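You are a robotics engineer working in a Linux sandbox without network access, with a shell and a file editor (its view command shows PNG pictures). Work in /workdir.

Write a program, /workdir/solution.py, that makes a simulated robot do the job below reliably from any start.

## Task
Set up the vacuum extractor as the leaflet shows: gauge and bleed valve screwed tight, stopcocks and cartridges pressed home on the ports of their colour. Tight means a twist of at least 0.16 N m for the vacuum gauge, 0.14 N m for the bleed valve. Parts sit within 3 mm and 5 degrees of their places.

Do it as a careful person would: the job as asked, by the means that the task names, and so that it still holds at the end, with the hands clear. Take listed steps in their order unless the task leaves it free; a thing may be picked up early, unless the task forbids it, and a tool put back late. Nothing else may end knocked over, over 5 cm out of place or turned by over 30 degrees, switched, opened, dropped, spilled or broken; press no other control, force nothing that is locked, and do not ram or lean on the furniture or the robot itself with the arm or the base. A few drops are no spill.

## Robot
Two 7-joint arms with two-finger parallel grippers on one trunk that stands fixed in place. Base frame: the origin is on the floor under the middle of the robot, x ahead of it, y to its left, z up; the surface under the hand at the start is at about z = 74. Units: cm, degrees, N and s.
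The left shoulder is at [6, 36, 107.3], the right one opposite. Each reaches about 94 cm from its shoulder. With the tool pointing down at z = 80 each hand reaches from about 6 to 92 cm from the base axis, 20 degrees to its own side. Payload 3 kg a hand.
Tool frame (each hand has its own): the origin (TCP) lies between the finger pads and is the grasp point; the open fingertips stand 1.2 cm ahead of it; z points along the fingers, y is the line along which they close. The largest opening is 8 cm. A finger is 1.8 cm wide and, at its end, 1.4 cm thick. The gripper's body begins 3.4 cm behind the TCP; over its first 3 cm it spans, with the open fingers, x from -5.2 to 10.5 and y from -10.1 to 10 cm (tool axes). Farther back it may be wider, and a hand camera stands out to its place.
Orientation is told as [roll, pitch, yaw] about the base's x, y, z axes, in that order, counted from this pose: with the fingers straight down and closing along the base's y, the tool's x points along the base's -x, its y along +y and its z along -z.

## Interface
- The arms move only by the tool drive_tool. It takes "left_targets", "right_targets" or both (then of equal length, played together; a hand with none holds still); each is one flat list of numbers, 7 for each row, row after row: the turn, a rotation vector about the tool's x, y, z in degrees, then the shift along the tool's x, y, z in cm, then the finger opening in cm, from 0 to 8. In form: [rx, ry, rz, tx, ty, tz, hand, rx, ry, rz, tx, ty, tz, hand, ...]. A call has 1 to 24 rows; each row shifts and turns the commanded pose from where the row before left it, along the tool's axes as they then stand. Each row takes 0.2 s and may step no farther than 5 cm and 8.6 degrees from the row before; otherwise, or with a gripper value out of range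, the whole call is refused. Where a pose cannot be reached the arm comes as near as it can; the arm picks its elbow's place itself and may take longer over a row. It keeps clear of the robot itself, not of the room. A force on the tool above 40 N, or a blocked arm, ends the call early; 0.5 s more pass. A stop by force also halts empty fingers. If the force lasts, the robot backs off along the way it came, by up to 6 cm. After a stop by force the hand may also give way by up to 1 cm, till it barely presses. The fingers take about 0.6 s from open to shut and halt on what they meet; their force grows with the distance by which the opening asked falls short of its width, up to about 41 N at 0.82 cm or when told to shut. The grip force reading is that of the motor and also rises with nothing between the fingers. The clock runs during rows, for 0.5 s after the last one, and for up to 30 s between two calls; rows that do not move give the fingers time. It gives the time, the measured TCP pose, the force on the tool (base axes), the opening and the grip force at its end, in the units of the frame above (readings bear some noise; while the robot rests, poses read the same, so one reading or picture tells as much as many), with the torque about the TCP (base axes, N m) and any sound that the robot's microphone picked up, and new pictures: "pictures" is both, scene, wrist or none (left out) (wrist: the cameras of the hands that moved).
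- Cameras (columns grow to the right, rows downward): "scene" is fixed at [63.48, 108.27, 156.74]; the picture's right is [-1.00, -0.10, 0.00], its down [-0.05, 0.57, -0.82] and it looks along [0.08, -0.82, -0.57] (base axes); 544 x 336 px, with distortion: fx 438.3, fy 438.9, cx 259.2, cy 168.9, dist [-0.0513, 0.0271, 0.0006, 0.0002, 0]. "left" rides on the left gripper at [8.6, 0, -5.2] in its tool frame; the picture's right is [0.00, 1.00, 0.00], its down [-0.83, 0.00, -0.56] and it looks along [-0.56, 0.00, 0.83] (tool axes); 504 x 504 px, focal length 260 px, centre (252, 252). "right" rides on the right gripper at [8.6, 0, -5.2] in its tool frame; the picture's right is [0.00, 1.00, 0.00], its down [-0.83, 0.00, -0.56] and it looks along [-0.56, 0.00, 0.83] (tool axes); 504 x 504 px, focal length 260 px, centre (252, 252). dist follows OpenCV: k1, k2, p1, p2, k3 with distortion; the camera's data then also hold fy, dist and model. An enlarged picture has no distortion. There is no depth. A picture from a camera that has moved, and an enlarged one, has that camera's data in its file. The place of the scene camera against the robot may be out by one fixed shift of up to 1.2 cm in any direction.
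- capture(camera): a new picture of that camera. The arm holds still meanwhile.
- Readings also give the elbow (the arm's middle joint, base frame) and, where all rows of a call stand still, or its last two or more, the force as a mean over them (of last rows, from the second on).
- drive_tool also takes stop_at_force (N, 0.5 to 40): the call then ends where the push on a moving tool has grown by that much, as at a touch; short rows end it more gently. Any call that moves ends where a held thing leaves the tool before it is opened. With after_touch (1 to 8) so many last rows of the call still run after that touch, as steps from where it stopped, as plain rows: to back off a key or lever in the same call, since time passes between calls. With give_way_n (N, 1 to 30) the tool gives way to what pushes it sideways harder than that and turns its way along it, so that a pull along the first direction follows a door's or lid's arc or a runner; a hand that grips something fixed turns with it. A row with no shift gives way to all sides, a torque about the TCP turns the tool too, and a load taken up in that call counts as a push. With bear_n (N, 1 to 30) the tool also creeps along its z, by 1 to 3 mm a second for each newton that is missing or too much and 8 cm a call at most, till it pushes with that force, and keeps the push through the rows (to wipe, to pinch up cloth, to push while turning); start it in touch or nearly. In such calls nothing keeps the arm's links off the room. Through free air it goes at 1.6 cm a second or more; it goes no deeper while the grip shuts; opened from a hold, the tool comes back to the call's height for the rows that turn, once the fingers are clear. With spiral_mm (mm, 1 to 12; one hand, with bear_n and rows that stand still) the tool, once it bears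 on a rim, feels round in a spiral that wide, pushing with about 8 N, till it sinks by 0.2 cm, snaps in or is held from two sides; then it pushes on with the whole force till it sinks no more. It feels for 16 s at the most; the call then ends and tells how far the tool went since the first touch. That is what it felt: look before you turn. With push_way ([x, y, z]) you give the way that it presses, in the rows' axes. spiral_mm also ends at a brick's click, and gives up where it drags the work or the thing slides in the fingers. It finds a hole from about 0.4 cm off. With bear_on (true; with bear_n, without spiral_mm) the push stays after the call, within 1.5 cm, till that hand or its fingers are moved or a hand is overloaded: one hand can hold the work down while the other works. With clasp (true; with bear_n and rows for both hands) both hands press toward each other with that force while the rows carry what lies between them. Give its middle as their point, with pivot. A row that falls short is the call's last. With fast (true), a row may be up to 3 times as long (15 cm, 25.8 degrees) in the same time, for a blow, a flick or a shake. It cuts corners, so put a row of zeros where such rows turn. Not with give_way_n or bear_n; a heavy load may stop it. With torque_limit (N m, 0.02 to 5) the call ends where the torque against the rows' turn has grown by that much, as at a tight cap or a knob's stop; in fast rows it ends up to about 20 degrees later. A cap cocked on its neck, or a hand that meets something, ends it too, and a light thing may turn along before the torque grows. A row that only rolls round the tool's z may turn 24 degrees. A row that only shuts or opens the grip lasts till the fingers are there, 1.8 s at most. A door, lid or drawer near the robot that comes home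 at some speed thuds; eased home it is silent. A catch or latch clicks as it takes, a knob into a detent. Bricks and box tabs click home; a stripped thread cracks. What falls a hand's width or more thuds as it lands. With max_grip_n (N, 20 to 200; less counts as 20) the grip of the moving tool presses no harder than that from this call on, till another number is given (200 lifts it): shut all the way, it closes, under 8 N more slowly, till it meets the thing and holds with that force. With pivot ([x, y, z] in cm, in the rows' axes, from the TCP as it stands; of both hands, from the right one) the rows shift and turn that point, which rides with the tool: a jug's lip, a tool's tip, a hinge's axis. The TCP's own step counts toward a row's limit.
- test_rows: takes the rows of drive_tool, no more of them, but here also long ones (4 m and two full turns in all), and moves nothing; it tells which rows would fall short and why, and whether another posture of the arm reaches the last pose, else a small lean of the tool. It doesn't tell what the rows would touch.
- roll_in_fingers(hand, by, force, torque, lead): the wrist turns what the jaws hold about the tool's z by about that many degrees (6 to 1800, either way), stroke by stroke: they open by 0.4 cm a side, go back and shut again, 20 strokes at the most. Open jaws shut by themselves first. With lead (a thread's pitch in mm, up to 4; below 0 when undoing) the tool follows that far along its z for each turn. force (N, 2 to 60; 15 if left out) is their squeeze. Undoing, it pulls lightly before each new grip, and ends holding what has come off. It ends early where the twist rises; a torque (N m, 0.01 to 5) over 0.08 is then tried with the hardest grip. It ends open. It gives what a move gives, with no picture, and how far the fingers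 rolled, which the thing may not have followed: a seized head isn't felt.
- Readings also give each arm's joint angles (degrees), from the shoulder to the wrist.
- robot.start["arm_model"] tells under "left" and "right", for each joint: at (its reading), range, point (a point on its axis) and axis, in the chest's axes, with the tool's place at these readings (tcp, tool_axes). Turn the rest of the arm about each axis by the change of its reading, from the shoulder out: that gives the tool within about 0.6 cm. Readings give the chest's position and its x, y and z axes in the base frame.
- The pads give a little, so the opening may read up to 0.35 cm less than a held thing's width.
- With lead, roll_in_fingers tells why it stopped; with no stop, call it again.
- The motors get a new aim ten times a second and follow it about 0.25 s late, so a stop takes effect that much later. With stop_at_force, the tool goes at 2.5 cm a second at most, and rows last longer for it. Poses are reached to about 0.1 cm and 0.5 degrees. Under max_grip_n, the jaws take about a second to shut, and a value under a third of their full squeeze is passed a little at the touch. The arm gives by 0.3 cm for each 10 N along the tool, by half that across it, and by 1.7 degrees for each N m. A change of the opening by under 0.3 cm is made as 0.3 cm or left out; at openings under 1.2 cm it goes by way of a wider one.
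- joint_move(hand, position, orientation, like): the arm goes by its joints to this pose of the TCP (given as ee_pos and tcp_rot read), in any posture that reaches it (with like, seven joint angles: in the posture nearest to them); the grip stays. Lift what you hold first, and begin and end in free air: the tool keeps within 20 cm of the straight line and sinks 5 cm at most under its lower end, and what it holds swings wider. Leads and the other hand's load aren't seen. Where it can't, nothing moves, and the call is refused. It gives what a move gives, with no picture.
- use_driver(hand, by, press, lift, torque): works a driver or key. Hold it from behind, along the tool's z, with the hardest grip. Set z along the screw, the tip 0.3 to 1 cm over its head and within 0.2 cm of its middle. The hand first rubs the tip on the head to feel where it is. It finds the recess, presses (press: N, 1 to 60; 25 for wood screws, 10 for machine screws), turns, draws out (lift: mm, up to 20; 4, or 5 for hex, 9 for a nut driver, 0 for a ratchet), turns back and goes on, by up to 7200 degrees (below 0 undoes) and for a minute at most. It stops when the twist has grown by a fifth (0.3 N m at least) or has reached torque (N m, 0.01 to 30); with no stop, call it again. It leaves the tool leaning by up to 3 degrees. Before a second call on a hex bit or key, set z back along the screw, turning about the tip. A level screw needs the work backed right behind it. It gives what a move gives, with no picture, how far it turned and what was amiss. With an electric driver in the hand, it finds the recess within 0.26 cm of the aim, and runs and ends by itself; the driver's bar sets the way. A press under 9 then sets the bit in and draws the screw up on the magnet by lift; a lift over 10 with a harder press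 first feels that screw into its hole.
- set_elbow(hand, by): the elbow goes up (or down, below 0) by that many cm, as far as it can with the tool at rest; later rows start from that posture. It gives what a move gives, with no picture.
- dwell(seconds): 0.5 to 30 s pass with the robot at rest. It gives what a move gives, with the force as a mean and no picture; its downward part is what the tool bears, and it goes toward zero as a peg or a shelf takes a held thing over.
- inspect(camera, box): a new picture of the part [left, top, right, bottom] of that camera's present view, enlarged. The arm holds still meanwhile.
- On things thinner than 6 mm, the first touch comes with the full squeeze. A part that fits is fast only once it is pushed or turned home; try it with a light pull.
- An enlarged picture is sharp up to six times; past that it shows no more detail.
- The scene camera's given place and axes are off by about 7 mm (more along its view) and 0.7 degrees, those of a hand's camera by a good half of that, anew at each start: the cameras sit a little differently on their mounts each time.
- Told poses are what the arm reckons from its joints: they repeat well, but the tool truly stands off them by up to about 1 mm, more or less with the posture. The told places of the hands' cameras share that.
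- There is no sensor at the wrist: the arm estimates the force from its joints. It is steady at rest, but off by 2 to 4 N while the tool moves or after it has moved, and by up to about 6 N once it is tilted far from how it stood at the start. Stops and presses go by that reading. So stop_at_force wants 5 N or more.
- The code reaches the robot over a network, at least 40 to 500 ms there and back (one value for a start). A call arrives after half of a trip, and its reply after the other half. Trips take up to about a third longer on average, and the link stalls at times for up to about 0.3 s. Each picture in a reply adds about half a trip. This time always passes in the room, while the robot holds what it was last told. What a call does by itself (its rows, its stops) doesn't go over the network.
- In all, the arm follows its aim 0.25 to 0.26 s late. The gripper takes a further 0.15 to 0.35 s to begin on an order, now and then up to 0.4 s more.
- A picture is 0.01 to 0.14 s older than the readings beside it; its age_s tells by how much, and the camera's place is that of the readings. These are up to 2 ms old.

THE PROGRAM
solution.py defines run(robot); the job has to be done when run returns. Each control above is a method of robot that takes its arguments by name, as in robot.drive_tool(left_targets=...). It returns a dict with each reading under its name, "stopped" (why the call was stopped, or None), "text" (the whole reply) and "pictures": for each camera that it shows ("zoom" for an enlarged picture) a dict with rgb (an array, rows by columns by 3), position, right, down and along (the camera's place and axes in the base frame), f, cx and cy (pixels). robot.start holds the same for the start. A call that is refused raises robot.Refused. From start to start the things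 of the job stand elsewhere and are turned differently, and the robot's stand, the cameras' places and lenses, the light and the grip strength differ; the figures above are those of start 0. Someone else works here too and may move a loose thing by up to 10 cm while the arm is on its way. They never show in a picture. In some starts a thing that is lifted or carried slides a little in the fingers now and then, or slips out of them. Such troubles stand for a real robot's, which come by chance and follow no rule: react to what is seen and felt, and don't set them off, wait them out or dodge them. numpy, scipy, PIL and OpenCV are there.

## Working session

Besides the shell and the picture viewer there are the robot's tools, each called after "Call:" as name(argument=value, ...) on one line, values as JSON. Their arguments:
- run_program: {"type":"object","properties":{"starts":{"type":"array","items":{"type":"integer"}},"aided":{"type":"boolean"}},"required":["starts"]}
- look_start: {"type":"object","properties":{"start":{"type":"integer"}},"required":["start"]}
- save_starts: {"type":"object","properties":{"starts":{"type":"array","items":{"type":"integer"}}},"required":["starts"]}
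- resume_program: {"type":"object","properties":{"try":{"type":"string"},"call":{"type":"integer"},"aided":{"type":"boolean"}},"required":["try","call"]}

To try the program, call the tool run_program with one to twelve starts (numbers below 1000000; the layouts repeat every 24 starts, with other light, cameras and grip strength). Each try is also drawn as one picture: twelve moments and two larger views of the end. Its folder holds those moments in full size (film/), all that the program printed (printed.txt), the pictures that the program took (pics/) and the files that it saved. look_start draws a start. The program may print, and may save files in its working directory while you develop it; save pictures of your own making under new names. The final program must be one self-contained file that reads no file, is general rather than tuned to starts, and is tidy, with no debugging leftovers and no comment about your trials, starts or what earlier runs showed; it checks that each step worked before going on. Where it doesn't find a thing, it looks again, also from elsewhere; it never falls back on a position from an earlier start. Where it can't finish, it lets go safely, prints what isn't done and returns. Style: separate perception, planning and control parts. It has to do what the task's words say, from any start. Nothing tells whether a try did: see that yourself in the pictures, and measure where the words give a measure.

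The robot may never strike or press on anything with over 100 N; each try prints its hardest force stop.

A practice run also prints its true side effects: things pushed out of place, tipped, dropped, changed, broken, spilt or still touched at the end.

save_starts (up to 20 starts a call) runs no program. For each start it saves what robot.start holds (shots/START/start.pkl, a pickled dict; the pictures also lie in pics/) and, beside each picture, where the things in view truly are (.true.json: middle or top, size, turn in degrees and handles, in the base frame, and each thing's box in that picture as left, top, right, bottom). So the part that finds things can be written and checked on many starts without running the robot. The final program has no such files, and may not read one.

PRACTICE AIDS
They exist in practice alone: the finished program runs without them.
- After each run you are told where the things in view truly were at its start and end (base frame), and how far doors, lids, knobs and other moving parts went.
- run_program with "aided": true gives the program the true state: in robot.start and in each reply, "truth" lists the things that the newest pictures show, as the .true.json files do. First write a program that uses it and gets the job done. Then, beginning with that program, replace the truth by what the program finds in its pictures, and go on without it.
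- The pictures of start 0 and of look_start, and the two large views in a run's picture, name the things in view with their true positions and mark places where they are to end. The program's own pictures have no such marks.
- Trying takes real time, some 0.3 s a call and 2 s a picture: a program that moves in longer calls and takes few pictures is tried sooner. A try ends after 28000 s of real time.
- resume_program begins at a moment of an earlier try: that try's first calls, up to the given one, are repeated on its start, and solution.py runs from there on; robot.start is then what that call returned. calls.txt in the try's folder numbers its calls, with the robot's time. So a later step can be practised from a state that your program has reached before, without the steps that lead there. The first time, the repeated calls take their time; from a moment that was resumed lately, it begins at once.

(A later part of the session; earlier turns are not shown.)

```bash
cd /workdir && sed -n 370,467p src/1_geometry.py; sed -n 1,145p src/2_perception.py
```

```text
def hand_shape(opening):
    """The gripper in its tool frame."""
    shape = Shape().box((-1.9, -10, -6), (1.9, 10, -3.45)).box((-2.6, -10.2, -12), (2.6, 10.2, -6))
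    shape.box((-5.2, -1.7, -8.5), (-2.5, 1.7, -4.5)).cylinder(0, 0, 4.6, -24, -11, False)
    shape.box((6.9, -1.5, -6.4), (10.5, 1.5, -4.2), False).box((2.6, -1.5, -8.5), (11.2, 1.5, -6.4), False)
    for side in (-1, 1):
        for half_x, inner, outer, z0, z1 in ((0.9, 0, 1.42, -0.6, 1.17), (0.95, 0.85, 1.75, -1.1, -0.6),
                                             (1.0, 1.1, 2.15, -1.7, -1.1), (1.05, 1.05, 2.55, -3.45, -1.7)):
            shape.box((-half_x, side * (opening / 2 + inner), z0), (half_x, side * (opening / 2 + outer), z1))
    return shape


SHAPES = {"tank": tank_shape(), "rack": rack_shape(), "lid": lid_shape(), "tube": tube_shape(),
          "gauge": gauge_shape(), "valve": valve_shape(), "stopcock": stopcock_shape(),
          "cartridge": cartridge_shape(),
          "tube holder": holder_shape(8.8, 2.06, 3.42), "fitting holder": holder_shape(4.75, 1.75, 1.65),
          "stopcock holder": holder_shape(8.22, 1.48, 1.4), "cartridge holder": holder_shape(8.78, 2.03, 3.6)}

# What each holder is delivered with: kind, and the place of its foot.
STOCK = {"tube holder": [("tube", (x, 0, 0.5)) for x in SLOTS],
         "fitting holder": [("gauge", (-3, 0, 0.6)), ("valve", (3, 0, 0.6))],
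         "stopcock holder": [("stopcock", (x, 0, 0.63)) for x in SLOTS],
         "cartridge holder": [("cartridge", (x, 0, 0.52)) for x in SLOTS]}
SLOT_RADIUS = {"tube holder": 0.87, "fitting holder": 0.55, "stopcock holder": 0.25, "cartridge holder": 0.83}


class Thing:
    """A thing with its place; it rides with its carrier (a thing or an arm), if it has one."""

    def __init__(self, kind, pose, carrier=None):
        self.kind, self.shape, self.colour = kind, SHAPES[kind], None
        self.carrier, self.local, self.load = None, pose, []
        # The carrier it came on, the grips that failed on it, and whether it is missing, or snapped or screwed fast.
        self.home, self.bad_holds, self.lost, self.fast = carrier, [], False, False
        self.put(pose, carrier)

    def __str__(self):
        return f"{self.colour} {self.kind}" if self.colour else self.kind

    @property
    def pose(self):
        return self.local if self.carrier is None else self.carrier.pose @ self.local

    @pose.setter
    def pose(self, pose):
        self.local = pose if self.carrier is None else inv(self.carrier.pose) @ pose

    def put(self, pose, carrier):
        if self.carrier is not None:
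            self.carrier.load.remove(self)
        if carrier is not None:
            carrier.load.append(self)
        self.carrier = carrier
        self.pose = pose

    def points(self, spacing=0.5):
        return apply(self.pose, self.shape.skin(spacing))

    @property
    def root(self):
        """The thing that stands on the bench and bears this one."""
        return self.carrier.root if isinstance(self.carrier, Thing) else self

    @property
    def family(self):
        """The thing and all that rides with it."""
        return [self] + [thing for part in self.load for thing in part.family]

    @property
    def whole(self):
        """The shape with all that rides with it."""
        return self.shape.joined([(part.whole, part.local[:3, 3]) for part in self.load])


class Seat(namedtuple("Seat", "base spot depth push play")):
    """A place for a part's foot, at a spot in the frame of a base.

    The part goes down by the depth from the seat's mouth, under the push; no more than the play may then be left.
    """

    @property
    def pose(self):
        return self.base.pose @ self.spot


# The depth, push and play of each part's seat in the extractor.
ENTRY = {"rack": (TANK_RIM - TANK_FLOOR, 8, 0.25), "tube": (RACK_SHELF - RACK_BASE, 6, 0.3),
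         "lid": (LID_UNDERSIDE, 10, 0.25), "gauge": (STEM, 6, 0.7), "valve": (STEM, 6, 0.88),
         "stopcock": (0.75, 8, 0.45), "cartridge": (0.9, 12, 0.72)}


def free_slots(part):
    """The empty seats for a part in the holder that it came in."""
    holder = part.home
    stock = STOCK[holder.kind] if holder else ()
    return [Seat(holder, frame(x, y, z), holder.shape.height - z, 6, 0.25) for kind, (x, y, z) in stock
            if kind == part.kind and all(abs(other.local[0, 3] - x) > 1 for other in holder.load)]


# ======================================================================
# Perception
# ======================================================================

class View:
    """A picture with its camera, and the things known to stand in the way."""

    def __init__(self, picture, correction, screens=()):
        self.rgb = picture["rgb"]
        self.smooth = cv2.GaussianBlur(self.rgb.astype(np.float32), (0, 0), 0.8)
        self.told = camera_pose(picture)
        self.pose = self.told @ correction
        self.focal = picture["f"]
        self.centre = np.array([picture["cx"], picture["cy"]]) - 0.5
        self.size = np.array(self.rgb.shape[1::-1])
        self.screens = list(screens)
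        self.fields = {}

    @property
    def eye(self):
        return self.pose[:3, 3]

    def project(self, points):
        local = (points - self.eye) @ self.pose[:3, :3]
        return self.centre + self.focal * local[..., :2] / np.maximum(local[..., 2:], 0.1)

    def normals(self, points, tangents):
        along = self.project(points + 0.01 * tangents) - self.project(points)
        along /= np.linalg.norm(along, axis=-1, keepdims=True) + 1e-12
        return np.stack([-along[..., 1], along[..., 0]], -1)

    def scale(self, point):
        """Pixels per cm at a point."""
        return self.focal / max(1.0, (point - self.eye) @ self.pose[:3, 2])

    def shows(self, points):
        pixels = self.project(points)
        return ((pixels > 3) & (pixels < self.size - 4)).all(1) & ~hidden(points, self.eye, self.screens)

    def edges(self, shape, pose):
        """The edge points of a shape that show in this picture, with their tangents."""
        points, tangents = shape.edges(apply(inv(pose), self.eye))
        points, tangents = apply(pose, points), tangents @ pose[:3, :3].T
        shown = self.shows(points)
        return points[shown], tangents[shown]

    def field(self, blur=0.0):
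        """Edge directions as doubled angles; the length saturates at 1 with the contrast."""
        if not self.fields:
            gx, gy = (cv2.Sobel(self.smooth, cv2.CV_32F, *order, scale=1 / 8) for order in ((1, 0), (0, 1)))
            field = np.dstack([(gx * gx - gy * gy).sum(2), (2 * gx * gy).sum(2)])
            power = np.linalg.norm(field, axis=2, keepdims=True)
            self.fields[0] = field / (power + max(6.0, 10 * float(np.median(power))))
        blur = round(2 * blur) / 2
        if blur not in self.fields:
            self.fields[blur] = cv2.GaussianBlur(self.fields[0], (0, 0), blur)
        return self.fields[blur]

    def colours(self, points):
        """The colours at those of the points that show."""
        pixels = np.rint(self.project(points[self.shows(points)])).astype(int)
        return self.smooth[pixels[:, 1], pixels[:, 0]]


def hidden(points, eye, screens, margin=0.04):
    """Which of the points lie behind one of the screens, given as (shape, pose)."""
    behind = np.zeros(len(points), bool)
    for shape, pose in screens:
        back = inv(pose)
        behind |= shape.hides(apply(back, points), apply(back, eye), margin)
    return behind


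def screens_of(things):
    return [(thing.shape, thing.pose) for thing in things]


def camera_pose(picture):
    pose = frame(*picture["position"])
    axes = np.column_stack([picture["right"], picture["down"], picture["along"]])
    pose[:3, :3] = Rotation.from_matrix(axes).as_matrix()
    return pose


def sweep(view, shape, pose, shifts, blur, most=160):
    """How well the picture's edges agree with the shape, for each shift of its pose."""
    points, tangents = view.edges(shape, pose)
    if len(points) < 8:
        return np.zeros(len(shifts))
    some = np.unique(np.linspace(0, len(points) - 1, most).astype(int))
    points, tangents = points[some], tangents[some]
    axes = view.pose[:3, :3]
    local, offsets = np.float32((points - view.eye) @ axes), np.float32(shifts @ axes)
    zoom = np.float32(view.focal) / np.maximum(offsets[:, 2:] + local[:, 2], np.float32(0.1))
    u, v = ((offsets[:, k:k + 1] + local[:, k]) * zoom + np.float32(view.centre[k]) for k in (0, 1))
    seen = cv2.remap(view.field(blur), u, v, cv2.INTER_LINEAR).reshape(len(shifts), -1)
    return seen @ np.float32(doubled(view.normals(points, tangents))).ravel() / len(points)


def doubled(directions):
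    return np.c_[directions[:, 0] ** 2 - directions[:, 1] ** 2, 2 * directions.prod(1)]


def candidates(views, shape, poses, spans, steps, count=1, axes=np.eye(3), alike=10):
    """Those of the poses, each shifted along the axes within the spans, that agree best with the pictures.

    Of neighbours that differ by less than the angle alike, only the best is given.
    """
    steps = np.broadcast_to(steps, len(spans))
    ranges = (np.arange(-limit, limit + 1) for limit in np.rint(spans / steps))
    grid = np.stack(np.meshgrid(*ranges), -1).reshape(-1, len(spans))
    shifts = grid * steps @ axes[:len(spans)]
    blurs = [0.45 * steps[0] * view.scale(apply(poses[0], shape.points.mean(0))) for view in views]
    scores = np.array([sum(sweep(view, shape, pose, shifts, blur) for view, blur in zip(views, blurs))
                       for pose in poses])
    turns = Rotation.from_matrix(np.array(poses)[:, :3, :3])
    found = []
    for _ in range(count):
        row, column = np.unravel_index(scores.argmax(), scores.shape)
        found.append(moved(poses[row], shifts[column]))
        similar = np.degrees((turns[row].inv() * turns).magnitude()) <= alike
        scores[np.ix_(similar, np.linalg.norm(grid - grid[column], axis=1) < 2.5 + alike // 30)] = -np.inf
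    return found


def spun(pose, angles):
    """The pose turned about the upright through its origin, by each of the angles."""
    return [frame(*pose[:3, 3], angle) @ frame(*-pose[:3, 3]) @ pose for angle in angles]


def tipped(pose, height, tilts, step, spins=(0,)):
    """The pose tipped to all sides by each tilt, about the point of its axis at that height, and spun."""
    pivot = frame(0, 0, height)
    return [pose @ pivot @ turn(tilt * np.cos(side), tilt * np.sin(side), 0) @ turn(0, 0, spin) @ inv(pivot)
            for tilt in tilts for spin in spins
            for side in np.linspace(0, 2 * np.pi, max(1, round(360 * np.sin(np.radians(tilt)) / step)), False)]


def edge_offsets(view, pixels, normals, reach):
    """Where the picture's edge lies along each normal (pixels), and its contrast."""
    steps = np.arange(-reach - 1, reach + 1.01, 0.5)
    profile = 0
    for side in (-2, 0, 2):
```

```bash
cd /workdir && cat src/3_planning.py src/4_control.py
```

```text
# ======================================================================
# Planning
# ======================================================================

SIGN = {"left": 1, "right": -1}
OTHER = {"left": "right", "right": "left"}
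# The hand that handles each part.
SIDE = {"tank": "left", "rack": "left", "tube": "left", "gauge": "left", "valve": "left",
        "lid": "right", "stopcock": "right", "cartridge": "right"}
SHOULDER = {side: np.array([6, 36 * sign, 107.3]) for side, sign in SIGN.items()}


def split(tool, side):
    """A tool's orientation as a lean (rotation vector) after a yaw, counted within the wrist's range."""
    axis = np.cross((0, 0, -1), tool[:3, 2])
    lean = axis * (180 - tilt_of(tool)) / max(np.linalg.norm(axis), 1e-9)
    middle = -85 * SIGN[side]
    return np.r_[lean, middle + wrap(yaw_of(turn(*-lean) @ tool @ FINGERS_DOWN) - middle)]


def between(start, goal, side, step, angle=8.0):
    """Tool poses along the straight way, without the start."""
    begin, end = (np.r_[pose[:3, 3], split(pose, side)] for pose in (start, goal))
    span = end - begin
    count = int(np.ceil(max(np.linalg.norm(span[:3]) / step, np.linalg.norm(span[3:]) / angle, 1)))
    return [frame(*values[:3]) @ turn(*values[3:6]) @ tool_at((0, 0, 0), values[6])
            for values in np.linspace(begin, end, count + 1)[1:]]


def route(start, goal, side, body, things, floor, margin=1.5):
    """Tool poses from start to goal that carry the body's points (tool frame) over the floor and the things."""
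    poses = [start] + between(start, goal, side, 3.0)
    clouds = [apply(pose, body) for pose in poses]
    needed = np.array([pose[2, 3] + max(lift_over(points, things, margin), floor - points[:, 2].min())
                       for pose, points in zip(poses, clouds)])
    needed = np.max([needed, np.r_[needed[1:], 0], np.r_[0, needed[:-1]]], axis=0)
    heights = np.minimum(np.maximum.accumulate(needed), np.maximum.accumulate(needed[::-1])[::-1])
    poses = [raised(pose, height - pose[2, 3]) for pose, height in zip(poses, heights)]
    return [poses[0], *poses, poses[-1], goal, goal]


def lift_over(points, things, margin):
    """How far the points must rise to pass over the things."""
    lift = 0
    for thing in things:
        level = inv(upright(thing.pose))
        corners, local = apply(level @ thing.pose, thing.shape.corners), apply(level, points)
        low, high = corners.min(0) - margin, corners.max(0) + margin
        over = ((local > low) & (local < high))[:, :2].all(1)
        if over.any():
            lift = max(lift, high[2] - local[over, 2].min())
    return lift


def wrist_points(tool, side):
    """The wrist's middle, and the end of the forearm, which stands off it toward the shoulder."""
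    wrist = apply(tool, (0, 0, -20.7))
    aside = np.cross(tool[:3, 2], np.cross(SHOULDER[side] - wrist, tool[:3, 2]))
    return np.array([wrist, wrist + 8.8 * aside / np.linalg.norm(aside)])


def forearm_points(tool, side):
    """The middles of balls round the wrist and the forearm, which has a side plate toward the other arm."""
    wrist, end = wrist_points(tool, side)
    back = SHOULDER[side] + (0, 0, 15) - end
    inner = SIGN[side] * np.cross(back, tool[:3, 2])
    back, inner = (vector / np.linalg.norm(vector) for vector in (back, inner))
    return np.array([wrist, end, end + 6.5 * inner, end + 5.5 * inner + 9 * back, end + 3 * inner + 18 * back])


def reach_margin(tool, side):
    """How much farther the arm could stretch; below 0 where the pose is beyond the arm or the wrist."""
    wrist, forearm = wrist_points(tool, side) - SHOULDER[side]
    roll = SIGN[side] * (split(tool, side)[3] - bearing(wrist))
    most_lean = min(69, 47 + abs(wrap(bearing(tool[:, 2]) - bearing(wrist))) / 2)
    return min(71.9 - np.linalg.norm(forearm), (roll + 195) / 3, (80 - roll) / 3, (most_lean - 180 + tilt_of(tool)) / 3)


def within_reach(tool, side):
    """The tool pose, drawn level toward the shoulder if it lies too far out for the arm."""
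    while np.linalg.norm(wrist_points(tool, side)[1] - SHOULDER[side]) > 71.4:
        inward = (SHOULDER[side] - tool[:3, 3]) * (1, 1, 0)
        tool = moved(tool, 0.5 * inward / np.linalg.norm(inward))
    return tool


def clearance(points, things, enough=3.0, from_above=True):
    """The least distance, up to enough, of the points from the bench and the things."""
    least = min(enough, points[:, 2].min() - BENCH)
    columns = np.ascontiguousarray(points.T)
    for thing in things:
        pose = thing.pose
        corners = apply(pose, thing.shape.corners)
        (x0, y0, _), (x1, y1, z1), (x, y, z) = corners.min(0) - least, corners.max(0) + least, columns
        near = points[(x > x0) & (x < x1) & (y > y0) & (y < y1) & (z < z1)]
        if len(near) and least > -0.5:
            least = min(least, thing.shape.distance(apply(inv(pose), near), from_above and pose[2, 2] > 0.98))
    return least


@lru_cache
def hand_points(opening):
    """The gripper's skin, closely spaced near the fingers."""
    fine, coarse = hand_shape(opening).skin(0.5), hand_shape(opening).skin(1.5)
    return np.vstack([fine[fine[:, 2] > -5], coarse[coarse[:, 2] <= -5]])


def pose_cost(tool, side, opening, things, rise=8):
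    """How ill suited a tool pose is, with the way up from it; infinite where it is no option."""
    margin = min(reach_margin(tool, side), reach_margin(raised(tool, rise), side))
    if margin < 0.8:
        return np.inf
    hand = apply(tool, hand_points(opening))
    room = min(clearance(hand, things, 1.0), (BACK + 0.3 * (hand[:, 2] - BENCH) - hand[:, 0]).min())
    if room < 0.12 or (cramp := 6.8 - clearance(forearm_points(tool, side), things, 6.8)) > 1.6:
        return np.inf
    return 1 / room + 6 * cramp + 2 * max(0, 3.5 - margin) + abs(split(tool, side)[3] + 60 * SIGN[side]) / 200


def feasible(options):
    """Of tuples that begin with a cost, those where it is finite; the cheapest first."""
    return sorted((option for option in options if option[0] < np.inf), key=first)


def cheapest(options):
    """Of tuples that begin with a cost, the feasible one with the least; else an infinite cost and None."""
    return next(iter(feasible(options)), (np.inf, None))


# For each part: the height of the TCP over its foot, the yaws of the hand against it, and whether it may lean.
# A stopcock turns between the pads unless they meet a pair of its six flats.
ANY_YAW = range(0, 360, 10)
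GRIPS = {"rack": (9.4, (90, 270), False), "lid": (4.72, (90, 270), False),
         "tube": (9.55, ANY_YAW, True), "gauge": (3.1, ANY_YAW, False), "valve": (3.25, ANY_YAW, False),
         "stopcock": (4.12, range(0, 360, 60), False), "cartridge": (5.8, ANY_YAW, True)}
LONG = ("rack", "lid")
# These sit alike however they are turned about their axis.
ROUND = ("tube", "valve", "cartridge")


def plan_place(kind, grip, seat, side, things):
    """The cost and the tool pose that put a part, held at grip (in the tool frame), into a seat.

    In a holder a part may stand turned in any way, but a lever is best turned to the front.
    """
    spins = ANY_YAW if kind in ROUND or seat.base.kind in STOCK else (0,)
    options = []
    for spin in spins:
        tool = seat.pose @ turn(0, 0, spin) @ inv(grip)
        askew = abs(wrap(spin)) if SHAPES[kind].lever else 0
        options.append((pose_cost(tool, side, OPENING[kind], things) + askew / 60, tool))
    return cheapest(options)


def mishaps(part, hold):
    """A cost for a hold that is like those that have failed on the part."""
    return 4 * sum(distance < 1 and angle < 25 for distance, angle in (apart(hold, bad) for bad in part.bad_holds))


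def pick_options(part, side, things):
    """The cost and the tool pose, in the part's frame, of each way to take a standing part; the best first."""
    height, yaws, may_lean = GRIPS[part.kind]
    options = []
    for lean, yaw in itertools.product((0, 10, -10, 20, -20, 30, -30) if may_lean else (0,), yaws):
        hold = tool_at((0, 0, height), yaw, lean)
        cost = pose_cost(part.pose @ hold, side, OPENING[part.kind], things)
        options.append((cost + max(lean, -1.5 * lean) / 5 + mishaps(part, hold), hold))
    return feasible(options)


def plan_pick(part, seat, side, things):
    """The tool pose, in the part's frame, from which to take it: if possible one that also serves at the seat."""
    options, placing = pick_options(part, side, things), {}
    if not options:
        raise Trouble(f"no room or reach to take the {part}")
    least, best = np.inf, options[0][1]
    for cost, hold in options:
        if cost > least:
            break
        key = (hold[2] if part.kind in ROUND else hold).round(3).tobytes()
        if key not in placing:
            placing[key] = plan_place(part.kind, inv(hold), seat, side, things)[0]
        if cost + placing[key] < least:
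            least, best = cost + placing[key], hold
    return best


def corner_first(mouth, side):
    """Poses that lead a long part into the tank along two walls, first with the corner nearest the shoulder."""
    mirror = np.diag([-SIGN[side], -1, 1, 1])
    corner = frame(11.4, 3.5, 0)
    stages = ((-0.3, -0.3, 0.6, -7, 3), (-0.3, -0.3, -0.45, -7, 3), (0.22, -0.3, -0.45, -7, 3),
              (0.22, -0.3, -0.45, -7, 0), (0.22, 0.2, -0.45, -7, 0), (0.22, 0.2, -0.45, 0, 0),
              (0.22, 0.2, -0.6, 0, 0), (0, 0, -1.0, 0, 0))
    return [mouth @ mirror @ frame(x, y, z) @ corner @ turn(roll, pitch, 0) @ inv(corner) @ mirror
            for x, y, z, roll, pitch in stages]


def tank_grip(tank_pose):
    """The tool pose that takes the tank by the middle of its front wall."""
    return tank_pose @ tool_at((0, -3.9, TANK_RIM - 0.8))


def outline_gap(tank_pose, points):
    """The least level distance of the points from the tank's outline."""
    out = np.abs(apply(inv(tank_pose), points)[:, :2]) - (12.2, 4.2)
    return np.linalg.norm(np.maximum(out, 0), axis=1).min(initial=np.inf)


def room_needed(part, side, things):
    """For each way to take a part, the points of the hand that lie low enough to meet the closed tank."""
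    hand = hand_shape(OPENING[part.kind]).skin(1.0)
    clouds = [apply(part.pose @ hold, hand) for _, hold in pick_options(part, side, things)
              if part.kind != "stopcock" or abs(hold[1, 1]) > 0.99]
    return [points[points[:, 2] < BENCH + TANK_RIM + 1.5] for points in clouds]


def plan_tank(tank, things):
    """A place near the tank's own where both hands reach its ports and that leaves room at the small parts."""
    start = upright(tank.pose)
    others = np.vstack([thing.points(1.0) for thing in things])
    needs = [room_needed(part, SIDE[part.kind], [thing for thing in things if thing is not part])
             for part in things if part.kind in ("gauge", "valve", "stopcock")]

    def effort(place):
        margin = min(reach_margin(tool_at(apply(place, (x, 0, 22)), -60 * SIGN[side]), side)
                     for side, x in (("right", PORTS[0]), ("left", BOSSES["valve"])))
        distance, angle = apart(start, place)
        return 15 * max(0, 2.8 - margin) + (distance > 0) * 8 + distance + angle / 10

    def hindrance(place):
        for options in needs:
            free = sum(outline_gap(place, points) > 0.8 for points in options)
            if free < len(options) / 5:
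                return np.inf
        if place is start:
            return 0
        if outline_gap(place, others) < 1.8:
            return np.inf
        way = between(tank_grip(start), tank_grip(place), "left", 1.5)
        return 3 * max(lift_over(apply(tool, base), things, 1.2) for tool in way)

    base = apply(inv(tank_grip(np.eye(4))), Shape().rectangle(12.2, 4.2, 0).points)
    places = [start] + [frame(x, y, start[2, 3], yaw) for x in range(58, 80) for y in range(-6, 17)
                        for yaw in range(-110, -60, 10)]
    best, least = start, np.inf
    for cost, place in feasible(zip(map(effort, places), places)):
        if cost > least:
            break
        cost += hindrance(place)
        if cost < least:
            best, least = place, cost
    return best


def plan_views(points, side, things):
    """Two tool poses, well apart, from which the hand's camera sees most of the points."""
    middle, hand = points.mean(0), hand_shape(3.0)
    inward = (SHOULDER[side] - middle) * (1, 1, 0) / np.linalg.norm((SHOULDER[side] - middle)[:2])
    options = []
    for yaw, back, pitch in itertools.product(range(0, 360, 30), (0, 6, 12, 18), (0, -20, 20)):
        tool = tool_at(middle + back * inward + (0, 0, 13), yaw, pitch)
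        tool = raised(tool, lift_over(apply(tool, hand_points(3.0)), things, 2))
        if reach_margin(tool, side) > 1.5:
            camera = tool @ MOUNT
            local = apply(inv(camera), points)
            seen = (np.abs(local[:, :2]) < 0.85 * local[:, 2:]).all(1)
            seen &= ~hidden(points, camera[:3, 3], [(hand, tool), *screens_of(things)], 0.3)
            options.append((np.linalg.norm(local.mean(0)) / 100 + abs(pitch) / 600 - seen.mean(), tool))
    if not options:
        raise Trouble("no camera gets near enough")
    best = cheapest(options)[1]
    second = cheapest(option for option in options if apart(option[1] @ MOUNT, best @ MOUNT)[0] > 11)[1]
    return [best] if second is None else [best, second]


# The heights on a fallen part's axis at which the pads may close.
STATIONS = {"tube": (8.4, 6.5, 9.3, 4, 1), "gauge": (2.85, 1.95), "valve": (2.85, 1.85),
            "stopcock": (3.0, 2.4, 1.75, 1.1), "cartridge": (5.9, 3.7, 1.6), "rack": (8.6, 9.4, 7.6)}
# The hand's pitches at the bench; beyond them its body meets the bench before the fingers.
PITCHES = (0, 15, 27, 40, 52, -15, -27)


def has_fallen_over(part):
    """Tells whether a part has to be stood up before it can be taken by its usual grip."""
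    return part.carrier is None and part.kind in STATIONS and (part.kind not in LONG or tilt_of(part.pose) > 40)


def between_pads(points, margin):
    """The middle and the width, along the tool's y, of those points (tool frame) that closing fingers meet."""
    met = points[(np.abs(points[:, [0, 2]] - (0, 0.3)) < 0.9 + margin).all(1), 1]
    return ((met.max() + met.min()) / 2, np.ptp(met)) if len(met) else (0, 0)


def fallen_options(part, side, things, attitudes, shifts):
    """Cost, tool pose and opening of each way to take a fallen part, with the hand in one of the attitudes.

    Where the hand is shifted along its closing line, one finger sweeps the part toward the other.
    """
    skin, stations, options = part.points(0.25), STATIONS[part.kind], []
    for station, attitude, aside in itertools.product(stations, attitudes, (0, 0.55, -0.55)):
        point = apply(part.pose, (0, 0, station))
        tool = off_bench(moved(attitude, point) @ frame(aside, 0, -0.2), 2.0)
        middle, width = between_pads(apply(inv(tool), skin), 0.15)
        for shift in shifts if width > 0 and reach_margin(tool, side) > -2 else ():
            opening = np.ceil(4 * width + 8 * abs(shift) + 2.4) / 4
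            shifted = off_bench(tool @ frame(0, middle + shift), min(opening, 8))
            x, _, z = apply(inv(shifted), point)
            if opening <= 8 and abs(x) < 0.85 and z < 1.0:
                cost = pose_cost(shifted, side, opening, [*things, part], 5) + mishaps(part, inv(part.pose) @ shifted)
                options.append((cost + abs(aside) + abs(shift) + abs(station - stations[0]) / 4, shifted, opening))
    return feasible(options)


def off_bench(tool, opening):
    """The tool pose, raised if need be until the hand clears the bench."""
    return raised(tool, max(0, BENCH + 0.15 - tool[2, 3] - (hand_points(opening) @ tool[2, :3]).min()))


def settled_grips(part):
    """The ways (tool frame) in which a part just picked off the bench may have settled between the pads."""
    square = turn(0, 0, -((bearing(part.local[:, 2]) + 90) % 180 - 90)) @ part.local
    grips = [part.local, turn(0, -25, 0) @ square, turn(0, 25, 0) @ square]
    grips += [square @ turn(0, 0, spin) for spin in (range(-30, 31, 15) if part.shape.lever else (0,))]
    return [frame(0, -between_pads(apply(grip, part.shape.skin(0.25)), 0)[0]) @ grip for grip in grips]


def plan_stand(kind, grip, slots, side, things):
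    """The cost and the slot in which a held part is best stood up."""
    return cheapest((plan_place(kind, grip, slot, side, things)[0], slot) for slot in slots)


def laying_pitch(kind, grip):
    """The hand's pitch for putting a held part on the bench, the TCP's height there, and how ill the part then lies."""
    body = apply(grip, SHAPES[kind].skin())
    options = []
    for pitch in range(-54, 55, 2):
        tool = tool_at((0, 0, 0), 0, pitch)
        part, hand = (apply(tool, points)[:, 2].min() for points in (body, hand_points(3.0)))
        misfit = abs(tilt_of(tool @ grip) - (0 if kind in LONG else 90)) + abs(pitch) / 50
        options.append((misfit + 40 * max(0, part - hand), pitch, BENCH + max(0.03 - part, 0.15 - hand)))
    return cheapest(options)


def plan_lay(kind, grip, side, things):
    """The tool pose that puts a held part on a clear patch of the bench, so that its own hand can take it well."""
    _, pitch, z = laying_pitch(kind, grip)
    spots = [np.array([x, y * SIGN[SIDE[kind]], z]) for x in range(60, 78, 3) for y in range(-6, 43, 3)]
    spots = feasible((spot[0] / 10 - room_at(spot, things), spot)
                     for spot in spots if reach_margin(tool_at(spot, -60 * SIGN[side]), side) > 3)
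    options = []
    for (cost, spot), yaw in itertools.product(spots[:12], range(0, 360, 20)):
        tool = tool_at(spot, yaw, pitch)
        pose = tool @ grip
        if clearance(apply(raised(pose, 1.2), SHAPES[kind].skin(1.0)), things) > 1:
            again = tool if kind in LONG else tool_at(spot + (0, 0, 1), bearing(pose[:, 2]), max(PITCHES))
            cost += pose_cost(tool, side, 8.0, things) + pose_cost(again, SIDE[kind], 8.0, things)
            options.append((cost, tool))
    tool = cheapest(options)[1]
    if tool is None:
        raise Trouble(f"no clear patch for the {kind}")
    return tool


def room_at(spot, things):
    """The level distance, up to 14 cm, from a spot to the nearest thing."""
    return min([14, *(np.linalg.norm((thing.points(1.5) - spot)[:, :2], axis=1).min() for thing in things)])


def rescue_searches(part):
    """Side, attitudes and shifts with which to try for a fallen part: the plain ways first, then the awkward ones."""
    sides = sorted(SIGN, key=lambda side: side != SIDE[part.kind])
    around = range(0, 360, 12)
    square = around if abs(part.pose[2, 2]) > 0.97 else bearing(part.pose[:, 2]) + np.array([0, 180])
    for side in sides:
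        yield side, [tool_at((0, 0, 0), yaw, pitch) for yaw in square for pitch in PITCHES], (0,)
    for shifts, side in itertools.product(((0,), (-2.8, -1.8, -0.8, 0.8, 1.8, 2.8)), sides):
        outward = bearing(part.pose[:3, 3] - SHOULDER[side])
        leaning = [frame(yaw=outward) @ turn(0, -lean, 0) @ tool_at((0, 0, 0), yaw)
                   for lean in (8, 15, 24) for yaw in around]
        yield side, leaning + [tool_at((0, 0, 0), yaw, pitch) for yaw in around for pitch in PITCHES], shifts


def plan_rescue(part, slots, things):
    """Side, tool pose and opening with which to take a fallen part: to stand it up, or else to lay it down better."""
    for side, attitudes, shifts in rescue_searches(part):
        standing_up, laying = [], []
        for cost, tool, opening in fallen_options(part, side, things, attitudes, shifts)[:80]:
            grip = inv(tool) @ part.pose
            sideways, askew, along = grip[:3, 2]
            # To guide the part into a slot, the camera has to see it from the side, not along its axis.
            if along < -0.35 and sideways < 0.3 and abs(askew) < 0.15 and len(standing_up) < 12:
                standing_up.append((cost + plan_stand(part.kind, grip, slots, side, things)[0], tool, opening))
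            laying.append((cost + laying_pitch(part.kind, grip)[0] / 5 + 10 * abs(askew), tool, opening))
        if options := feasible(standing_up) or feasible(laying):
            return side, *options[0][1:]
    raise Trouble(f"the {part} lies where no hand can take it")


# ======================================================================
# Control
# ======================================================================

class Arm:
    """One arm with its gripper and camera."""

    def __init__(self, robot, side, readings):
        self.robot, self.side, self.readings = robot, side, readings
        # The opening asked for, the opening at the last grasp, what is held, and the sounds so far.
        self.jaws, self.width, self.load, self.heard = 8.0, 0.0, [], ""
        self.correction = np.eye(4)

    def read(self, name):
        return np.array(self.readings[f"{self.side}_{name}"], float)

    @property
    def pose(self):
        pose = frame(*self.read("ee_pos"))
        pose[:3, :3] = Rotation.from_euler("xyz", self.read("tcp_rot"), degrees=True).as_matrix()
        return pose @ FINGERS_DOWN

    @property
    def opening(self):
        return float(self.read("opening"))

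    def call(self, control, **arguments):
        """Gives the reason why the call was stopped, or None."""
        try:
            reply = getattr(self.robot, control)(**arguments)
        except self.robot.Refused as refusal:
            raise Trouble(f"the {self.side} arm refused: {refusal}") from refusal
        self.readings.update(reply)
        self.heard += str(reply.get("heard", ""))
        return reply["stopped"]

    def drive(self, rows, **options):
        """Plays the rows; tells whether they were stopped."""
        for start in range(0, len(rows), 24):
            targets = [float(value) for row in rows[start:start + 24] for value in (*row, self.jaws)]
            stopped = self.call("drive_tool", **{f"{self.side}_targets": targets}, **options)
            if self.load and self.opening < self.width - 0.3:
                raise Trouble(f"the {self.load[0]} slipped in the fingers")
            if stopped:
                return True
        return False

    def feel(self, *goals, step=4.0, **options):
        """Moves through the poses; tells whether something stopped the hand."""
        poses = [self.pose]
        for goal in goals:
            poses += between(poses[-1], goal, self.side, step)
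        steps = [inv(before) @ after for before, after in zip(poses, poses[1:])]
        return self.drive([np.r_[rotvec(one), one[:3, 3]] for one in steps], **options)

    def move(self, *goals, **options):
        if self.feel(*goals, **options):
            raise Trouble(f"the {self.side} hand met something on its way")

    def rise(self, height, step=1.5):
        self.move(*[raised(self.pose, height)] * 2, step=step)

    def grip(self, opening):
        self.jaws = float(np.clip(opening, 0, 8))
        self.drive([np.zeros(6)] * 6)

    def grasp(self, thing, narrowest, widest):
        self.grip(0)
        if not narrowest < self.opening < widest:
            raise Trouble(f"the fingers did not close on the {thing} as they should")
        self.width = self.opening
        thing.put(thing.pose, self)

    def still_holds(self):
        """Shuts the fingers anew on the load; tells whether it is still between them."""
        if not self.load:
            return False
        self.width = 0.0
        self.grip(0)
        self.width = self.opening
        return self.width > 0.3

    def screw(self, lead, torque):
        """Turns what the fingers hold clockwise, stroke by stroke; tells whether the twist reached the torque."""
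        for _ in range(5):
            stopped = self.call("roll_in_fingers", hand=self.side, by=1080, force=15, torque=torque, lead=lead)
            self.jaws = min(8.0, self.opening)
            if stopped:
                return "rose to the torque" in stopped
        return False

    def look(self, points=None, screens=()):
        """A picture of the hand's camera, enlarged round the points."""
        box = [0, 0, 504, 504]
        if points is not None:
            local = apply(inv(self.pose @ MOUNT @ self.correction), points)
            pixels = np.clip(252 + 260 * local[:, :2] / np.maximum(local[:, 2:], 1), 0, 504)
            half = np.clip(np.ptp(pixels, axis=0).max() / 2 + 10, 42, 252)
            middle = np.clip((pixels.min(0) + pixels.max(0)) / 2, half, 504 - half)
            box = [int(value) for value in (*middle - half, *middle + half)]
        picture = self.robot.inspect(camera=self.side, box=box)["pictures"]["zoom"]
        return View(picture, self.correction, [(hand_shape(self.opening), self.pose), *screens])
```

```bash
cd /workdir && sed -n 1,300p src/5_job.py
```

```text
# ======================================================================
# The job
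# ======================================================================

class Workplace:
    """The two arms and the things known to be round them."""

    def __init__(self, robot):
        readings = dict(robot.start)
        self.arms = {side: Arm(robot, side, readings) for side in SIGN}
        self.things = []

    def every(self, kind):
        return [thing for thing in self.things if thing.kind == kind]

    def the(self, kind):
        return self.every(kind)[0]

    def others(self, *things):
        left_out = [part for thing in things for part in thing.family]
        return [thing for thing in self.things if thing not in left_out and not thing.lost]

    def travel(self, arm, goal):
        for other in self.arms.values():
            if other is not arm:
                self.park(other)
        self.follow_route(arm, within_reach(goal, arm.side))

    def park(self, arm):
        rest = tool_at((52, 42 * SIGN[arm.side], 110), -30 * SIGN[arm.side])
        if apart(arm.pose, rest)[0] > 2:
            self.follow_route(arm, rest)

    def follow_route(self, arm, goal):
        body = np.vstack([hand_shape(max(arm.jaws, arm.opening)).skin(1.2)]
                         + [apply(part.local, part.shape.skin(1.0)) for part in arm.load])
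        floor = BENCH + (TANK_RIM + 1.5 if level_distance(arm.pose, goal) > 5 else 0)
        arm.move(*route(arm.pose, goal, arm.side, body, self.others(*arm.load), floor))


STANDS = {"left": ("tank", "rack", "tube holder", "fitting holder"),
          "right": ("lid", "stopcock holder", "cartridge holder")}
# The agreement from which one picture is enough to tell where a thing stands.
SURE = {"tank": 0.42, "rack": 0.62, "lid": 0.68, "tube holder": 0.45, "fitting holder": 0.5,
        "stopcock holder": 0.64, "cartridge holder": 0.6}


class Scout(Workplace):
    """Moves the hand cameras about to find and measure things."""

    def view(self, arm, thing, points=None):
        return arm.look(points, screens_of(self.others(thing)))

    def search(self, arm, things, middle, spans):
        """Looks for standing things round a place, from one viewpoint after another."""
        sightings, sign = {thing: [] for thing in things}, SIGN[arm.side]
        known = self.others(*things, *arm.load)
        x, y = np.clip(middle[0] - 2, 55, 71), sign * np.clip(sign * middle[1], 6, 45)
        for dx, dy, yaw in ((0, 0, 0), (-4, 7, -50), (-7, -3, 35), (-8, 4, -120)):
            self.travel(arm, tool_at((x + dx, y + sign * dy, 109), sign * yaw, 15))
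            view = arm.look(None, screens_of(arm.load))
            for thing, earlier in list(sightings.items()):
                found = [(mark, pose) for mark, pose in search_bench(view, thing.whole, middle, spans)
                         if clearance(apply(standing(pose), thing.shape.skin(1.0)) + (0, 0, 0.5), known) > -0.4]
                mark, pose = found[0] if found else (0, thing.pose)
                if mark > SURE[thing.kind] or any(mark > 0.3 and apart(pose, seen)[0] < 1.5 for seen in earlier):
                    thing.pose = standing(facing_like(pose, thing.pose))
                    del sightings[thing]
                earlier.append(pose)
            if not sightings:
                return view
        raise Trouble(f"the {next(iter(sightings))} is not to be found")

    def survey(self, arm, target):
        """Finds the things on the arm's side and calibrates its camera on one of them."""
        things = [Thing(kind, frame(yaw=-90)) for kind in STANDS[arm.side]]
        for thing in things:
            for kind, place in STOCK.get(thing.kind, ()):
                Thing(kind, thing.pose @ frame(*place), thing)
        view = self.search(arm, things, (73, 19 * SIGN[arm.side]), (22, 28))
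        self.things += [part for thing in things for part in thing.family]
        target = self.the(target)
        for _ in range(3):
            if self.calibrate(arm, target):
                break
            self.search(arm, [target], target.pose[:2, 3], (13, 13))
        else:
            raise Trouble(f"the {arm.side} camera could not be calibrated")
        view.pose = view.told @ arm.correction
        for thing in things:
            if thing is not target:
                thing.pose = fit_standing(view, thing.whole, thing.pose)[1]

    def calibrate(self, arm, thing):
        groups, poses = [], []
        for height, yaws in ((24, (0, -90, -180)), (16, (-180, -90))):
            groups.append([])
            for yaw in yaws:
                self.travel(arm, tool_at(thing.pose[:3, 3] + (0, 0, height), yaw * SIGN[arm.side]))
                view = arm.look()
                rough = candidates([view], thing.shape, spun(thing.pose, range(-4, 5)), (2.4, 2.4), 0.2)[0]
                groups[-1].append(view)
                poses.append(fit([view], thing.shape, rough, (3, 3, 1, 1, 1, 20), 0.4))
                if agreement([view], thing.shape, poses[-1]) < 0.5:
                    return False
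        correction, pose = calibrate(groups, thing.shape, poses)
        if min(agreement([view], thing.shape, pose) for group in groups for view in group) < 0.5:
            return False
        arm.correction, thing.pose = correction, pose
        return True

    def locate(self, arm, thing):
        """Measures where a thing stands, with all that it bears, near its known place."""
        whole = thing.whole
        view = self.view(arm, thing, apply(thing.pose, whole.corners * (1.1, 1.3, 1)))
        mark, thing.pose = fit_standing(view, whole, thing.pose)
        if thing.kind in STOCK and mark < 0.7:
            # A row of like parts also matches fairly well one slot off.
            shifted = max((fit_standing(view, whole, thing.pose @ frame(x)) for x in (-4.5, 4.5)), key=first)
            if shifted[0] > mark + 0.1:
                mark, thing.pose = shifted
        if thing.kind == "tank" and not thing.load:
            thing.pose = fit([view], feet_shape(), thing.pose, STANDING)
        return mark, view

    def sight(self, arm, thing, viewpoint):
        """Measures a standing thing from a viewpoint, given in its frame; looks farther if it seems to have gone."""
        needed = 0.45 if thing.kind in STOCK else SURE[thing.kind]
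        for _ in range(4):
            self.travel(arm, upright(thing.pose) @ viewpoint)
            before = thing.pose
            mark, view = self.locate(arm, thing)
            if mark < needed:
                thing.pose, needed = before, 0.25
                self.search(arm, [thing], before[:2, 3], (13, 13))
                if apart(before, thing.pose)[0] > 1.5:
                    raise Moved(f"the {thing} has been moved")
            elif apart(before, thing.pose)[0] < 1.2:
                return view
        raise Trouble(f"the {thing} does not keep its place")

    def measure(self, arm, part):
        """Measures from close by where a part rests."""
        view = self.view(arm, part, apply(part.pose, part.shape.corners))
        mark, part.pose = best_fit([view], part.shape, [part.pose], (0.3, 0.3, 0.03, 0.3, 0.3, 2), 0.15)
        return mark, view

    def measure_held(self, arm, part, grips):
        """Measures how a part lies in the fingers, from guesses at that in the tool frame."""
        view = self.view(arm, part, apply(part.pose, part.shape.corners + (0, 0, -0.5)))
        mark, pose = max((fit_held(view, part.shape, arm.pose @ grip, arm.pose) for grip in grips), key=first)
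        if mark > 0.3:
            part.pose = pose
        return mark, view

    def measure_seat(self, arm, seat):
        """Measures from close by where a seat's base lies round its mouth."""
        base, shape, trust = seat.base, seat.base.whole, (0.3, 0.3, 0.02, 0.05, 0.05, 0.2)
        if base.kind in SLOT_RADIUS:
            shape.ring(*seat.spot[:2, 3], base.shape.height, SLOT_RADIUS[base.kind], 48)
            trust = (0.15, 0.15, 0.15, 0.05, 0.05, 0.2)
        mouth = upright(raised(seat.pose, seat.depth))
        view = self.view(arm, base, apply(mouth, Shape().ring(0, 0, 0, 2.5).points))
        mark, base.pose = best_fit([view], shape, [base.pose], trust, 0.15, mouth)
        return mark, view

    def measure_seated(self, arm, part):
        view = self.view(arm, part, apply(part.pose, part.shape.corners))
        rough = candidates([view], part.shape, [part.pose], (0.6, 0.6), 0.06)
        mark, part.pose = best_fit([view], part.shape, [part.pose, *rough], (0.3, 0.3, 0.15, 2, 2, 5), 0.2)
        return mark, view

    def read_colours(self, arm, kind):
        holder = self.the(f"{kind} holder")
        for yaw in (90, 130, 50, 90):
            with suppress(Moved):
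                view = self.sight(arm, holder, tool_at((0, -2, 20), yaw, 15))
                for part in holder.load:
                    part.colour = part_colour(view, part, part.pose)
            if {part.colour for part in self.every(kind)} == set(COLOURS):
                return
        raise Trouble(f"the colours in the {holder} are not clear")

    def read_ports(self, arm):
        """Tells the lid's ends apart by the brass boss; gives the place of each colour's port."""
        lid = self.the("lid")
        for yaw in (0, 40, -40, 0):
            with suppress(Moved):
                view = self.sight(arm, lid, tool_at((0, 0, 19), yaw + np.copysign(90, -yaw_of(lid.pose))))
                brass, black = (view.colours(apply(lid.pose, Shape().ring(x, 0, BOSS_TOP, 0.86).points)).sum()
                                for x in BOSSES.values())
                if black > brass:
                    lid.pose = lid.pose @ turn(0, 0, 180)
                ports = {ring_colour(view, lid.pose, x, LID_TOP, 0.95): x for x in PORTS}
                if set(ports) == set(COLOURS):
                    return ports
        raise Trouble("the colours of the ports are not clear")


class Finder(Scout):
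    """Looks for parts that have got lost."""

    def find(self, part, seat):
        """Finds a part in its seat, in a slot near the place where it was lost, or else lying about."""
        found = part.kind in LONG and self.find_long(part)
        places = feasible((level_distance(part.pose, place.pose), place) for place in (seat, *free_slots(part))
                          if not found or apart(part.pose, place.pose)[0] < 1.5)
        found |= any(self.find_perched(part, place) for distance, place in places if distance < 15)
        if not found and (part.fast or part.kind in LONG or not self.find_fallen(part)):
            raise Missing(f"the {part} is not to be found")
        part.lost = False

    def two_views(self, part, points):
        """Pictures of the points from two sides, by the part's own hand unless they lie far over."""
        own = SIDE[part.kind]
        arm = self.arms[own if SIGN[own] * points[:, 1].mean() > -10 else OTHER[own]]
        views = []
        for tool in plan_views(points, arm.side, self.others(part)):
            self.travel(arm, tool)
            views.append(self.view(arm, part, points))
        return views

    def find_perched(self, part, seat):
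        """Tells whether the part stands in the seat."""
        stand = seat.base.root
        for _ in range(2):
            with suppress(Trouble):
                self.sight(self.arms[SIDE[part.kind]], stand, tool_at((0, -2, stand.whole.height + 14), 90, 15))
                break
        views = self.two_views(part, apply(seat.pose, part.shape.corners))
        mark, pose = fit_perched(views, part, seat.pose)
        sits = apart(pose, seat.pose)[0] < seat.play + 0.15 and tilt_of(pose) < 5
        if mark > 0.42 and sits and colour_fits(views, part, pose):
            part.put(pose, seat.base)
        return part.carrier is seat.base

    def overviews(self, part):
        """Pictures of the bench from above, first round the place where the part was lost."""
        own = SIDE[part.kind]
        for side in (own, OTHER[own]):
            sign = SIGN[side]
            y = np.clip(sign * part.pose[1, 3], 8, 40)
            for x, y, yaw in ((70, y, 0), (67, y, -90), (68, 12, -170), (62, 45, -60)):
                self.travel(self.arms[side], tool_at((x, sign * y, 109), sign * yaw, 15))
                yield self.view(self.arms[side], part)

    def find_fallen(self, part):
        """Tells whether a small part has been found lying about."""
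        things, tried = self.others(part), []
        for overview in self.overviews(part):
            for point in telltales(overview, part, things, 3):
                if all(np.linalg.norm(point - other) > 1.5 for other in tried):
                    tried.append(point)
                    views = self.two_views(part, point + Shape().ring(0, 0, 0, part.shape.height).points)
                    if self.settle_on(part, views, fit_fallen(views, part, point, overview.eye)):
                        return True
        return False

    def find_long(self, part):
        """Tells whether the rack or the lid has been found, upright or askew."""
        overviews = self.overviews(part)
        for pair in zip(overviews, overviews):
            marks, poses = zip(*search_askew(pair, part))
            if marks[0] > 0.42:
                views = [*pair, *self.two_views(part, apply(poses[0], part.shape.corners))]
                if self.settle_on(part, views, fit_askew(views, part.shape, poses[:3])):
                    return True
        return False

    def settle_on(self, part, views, fits):
        """Takes the best of the fits, given as (agreement, pose), that can be the part; tells whether there is one."""
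        solid = [thing for thing in self.others(part) if thing is not part.home]
        options = []
        for mark, pose in fits:
            sunk = max(0, -0.12 - clearance(apply(pose, part.shape.skin()), solid, from_above=False))
            if part.colour:
                mark += 0.1 * any(part_colour(view, part, pose) == part.colour for view in views)
            if mark > 0.44 and sunk < 0.33 and colour_fits(views, part, pose):
                options.append((sunk / 2 - mark, pose))
        if options:
            part.pose = cheapest(options)[1]
        return bool(options)


# Lead in mm and the wrist's twist, which lies above the part's by the friction of the joint.
THREADS = {"gauge": (1.0, 0.34), "valve": (2.0, 0.27)}
PUSH_FITS = ("stopcock", "cartridge")


class Handler(Finder):
    """Takes parts up and puts them down."""

    def take(self, arm, part, seat):
        """Grasps a part that stands ready, so that it can go to the seat."""
        hold, stand = plan_pick(part, seat, arm.side, self.others(part)), part.root
        arm.jaws = OPENING[part.kind]
        if tilt_of(stand.pose) < 2 and stand.pose[2, 3] < BENCH + 0.5:
            over = inv(stand.pose) @ part.pose @ hold
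```

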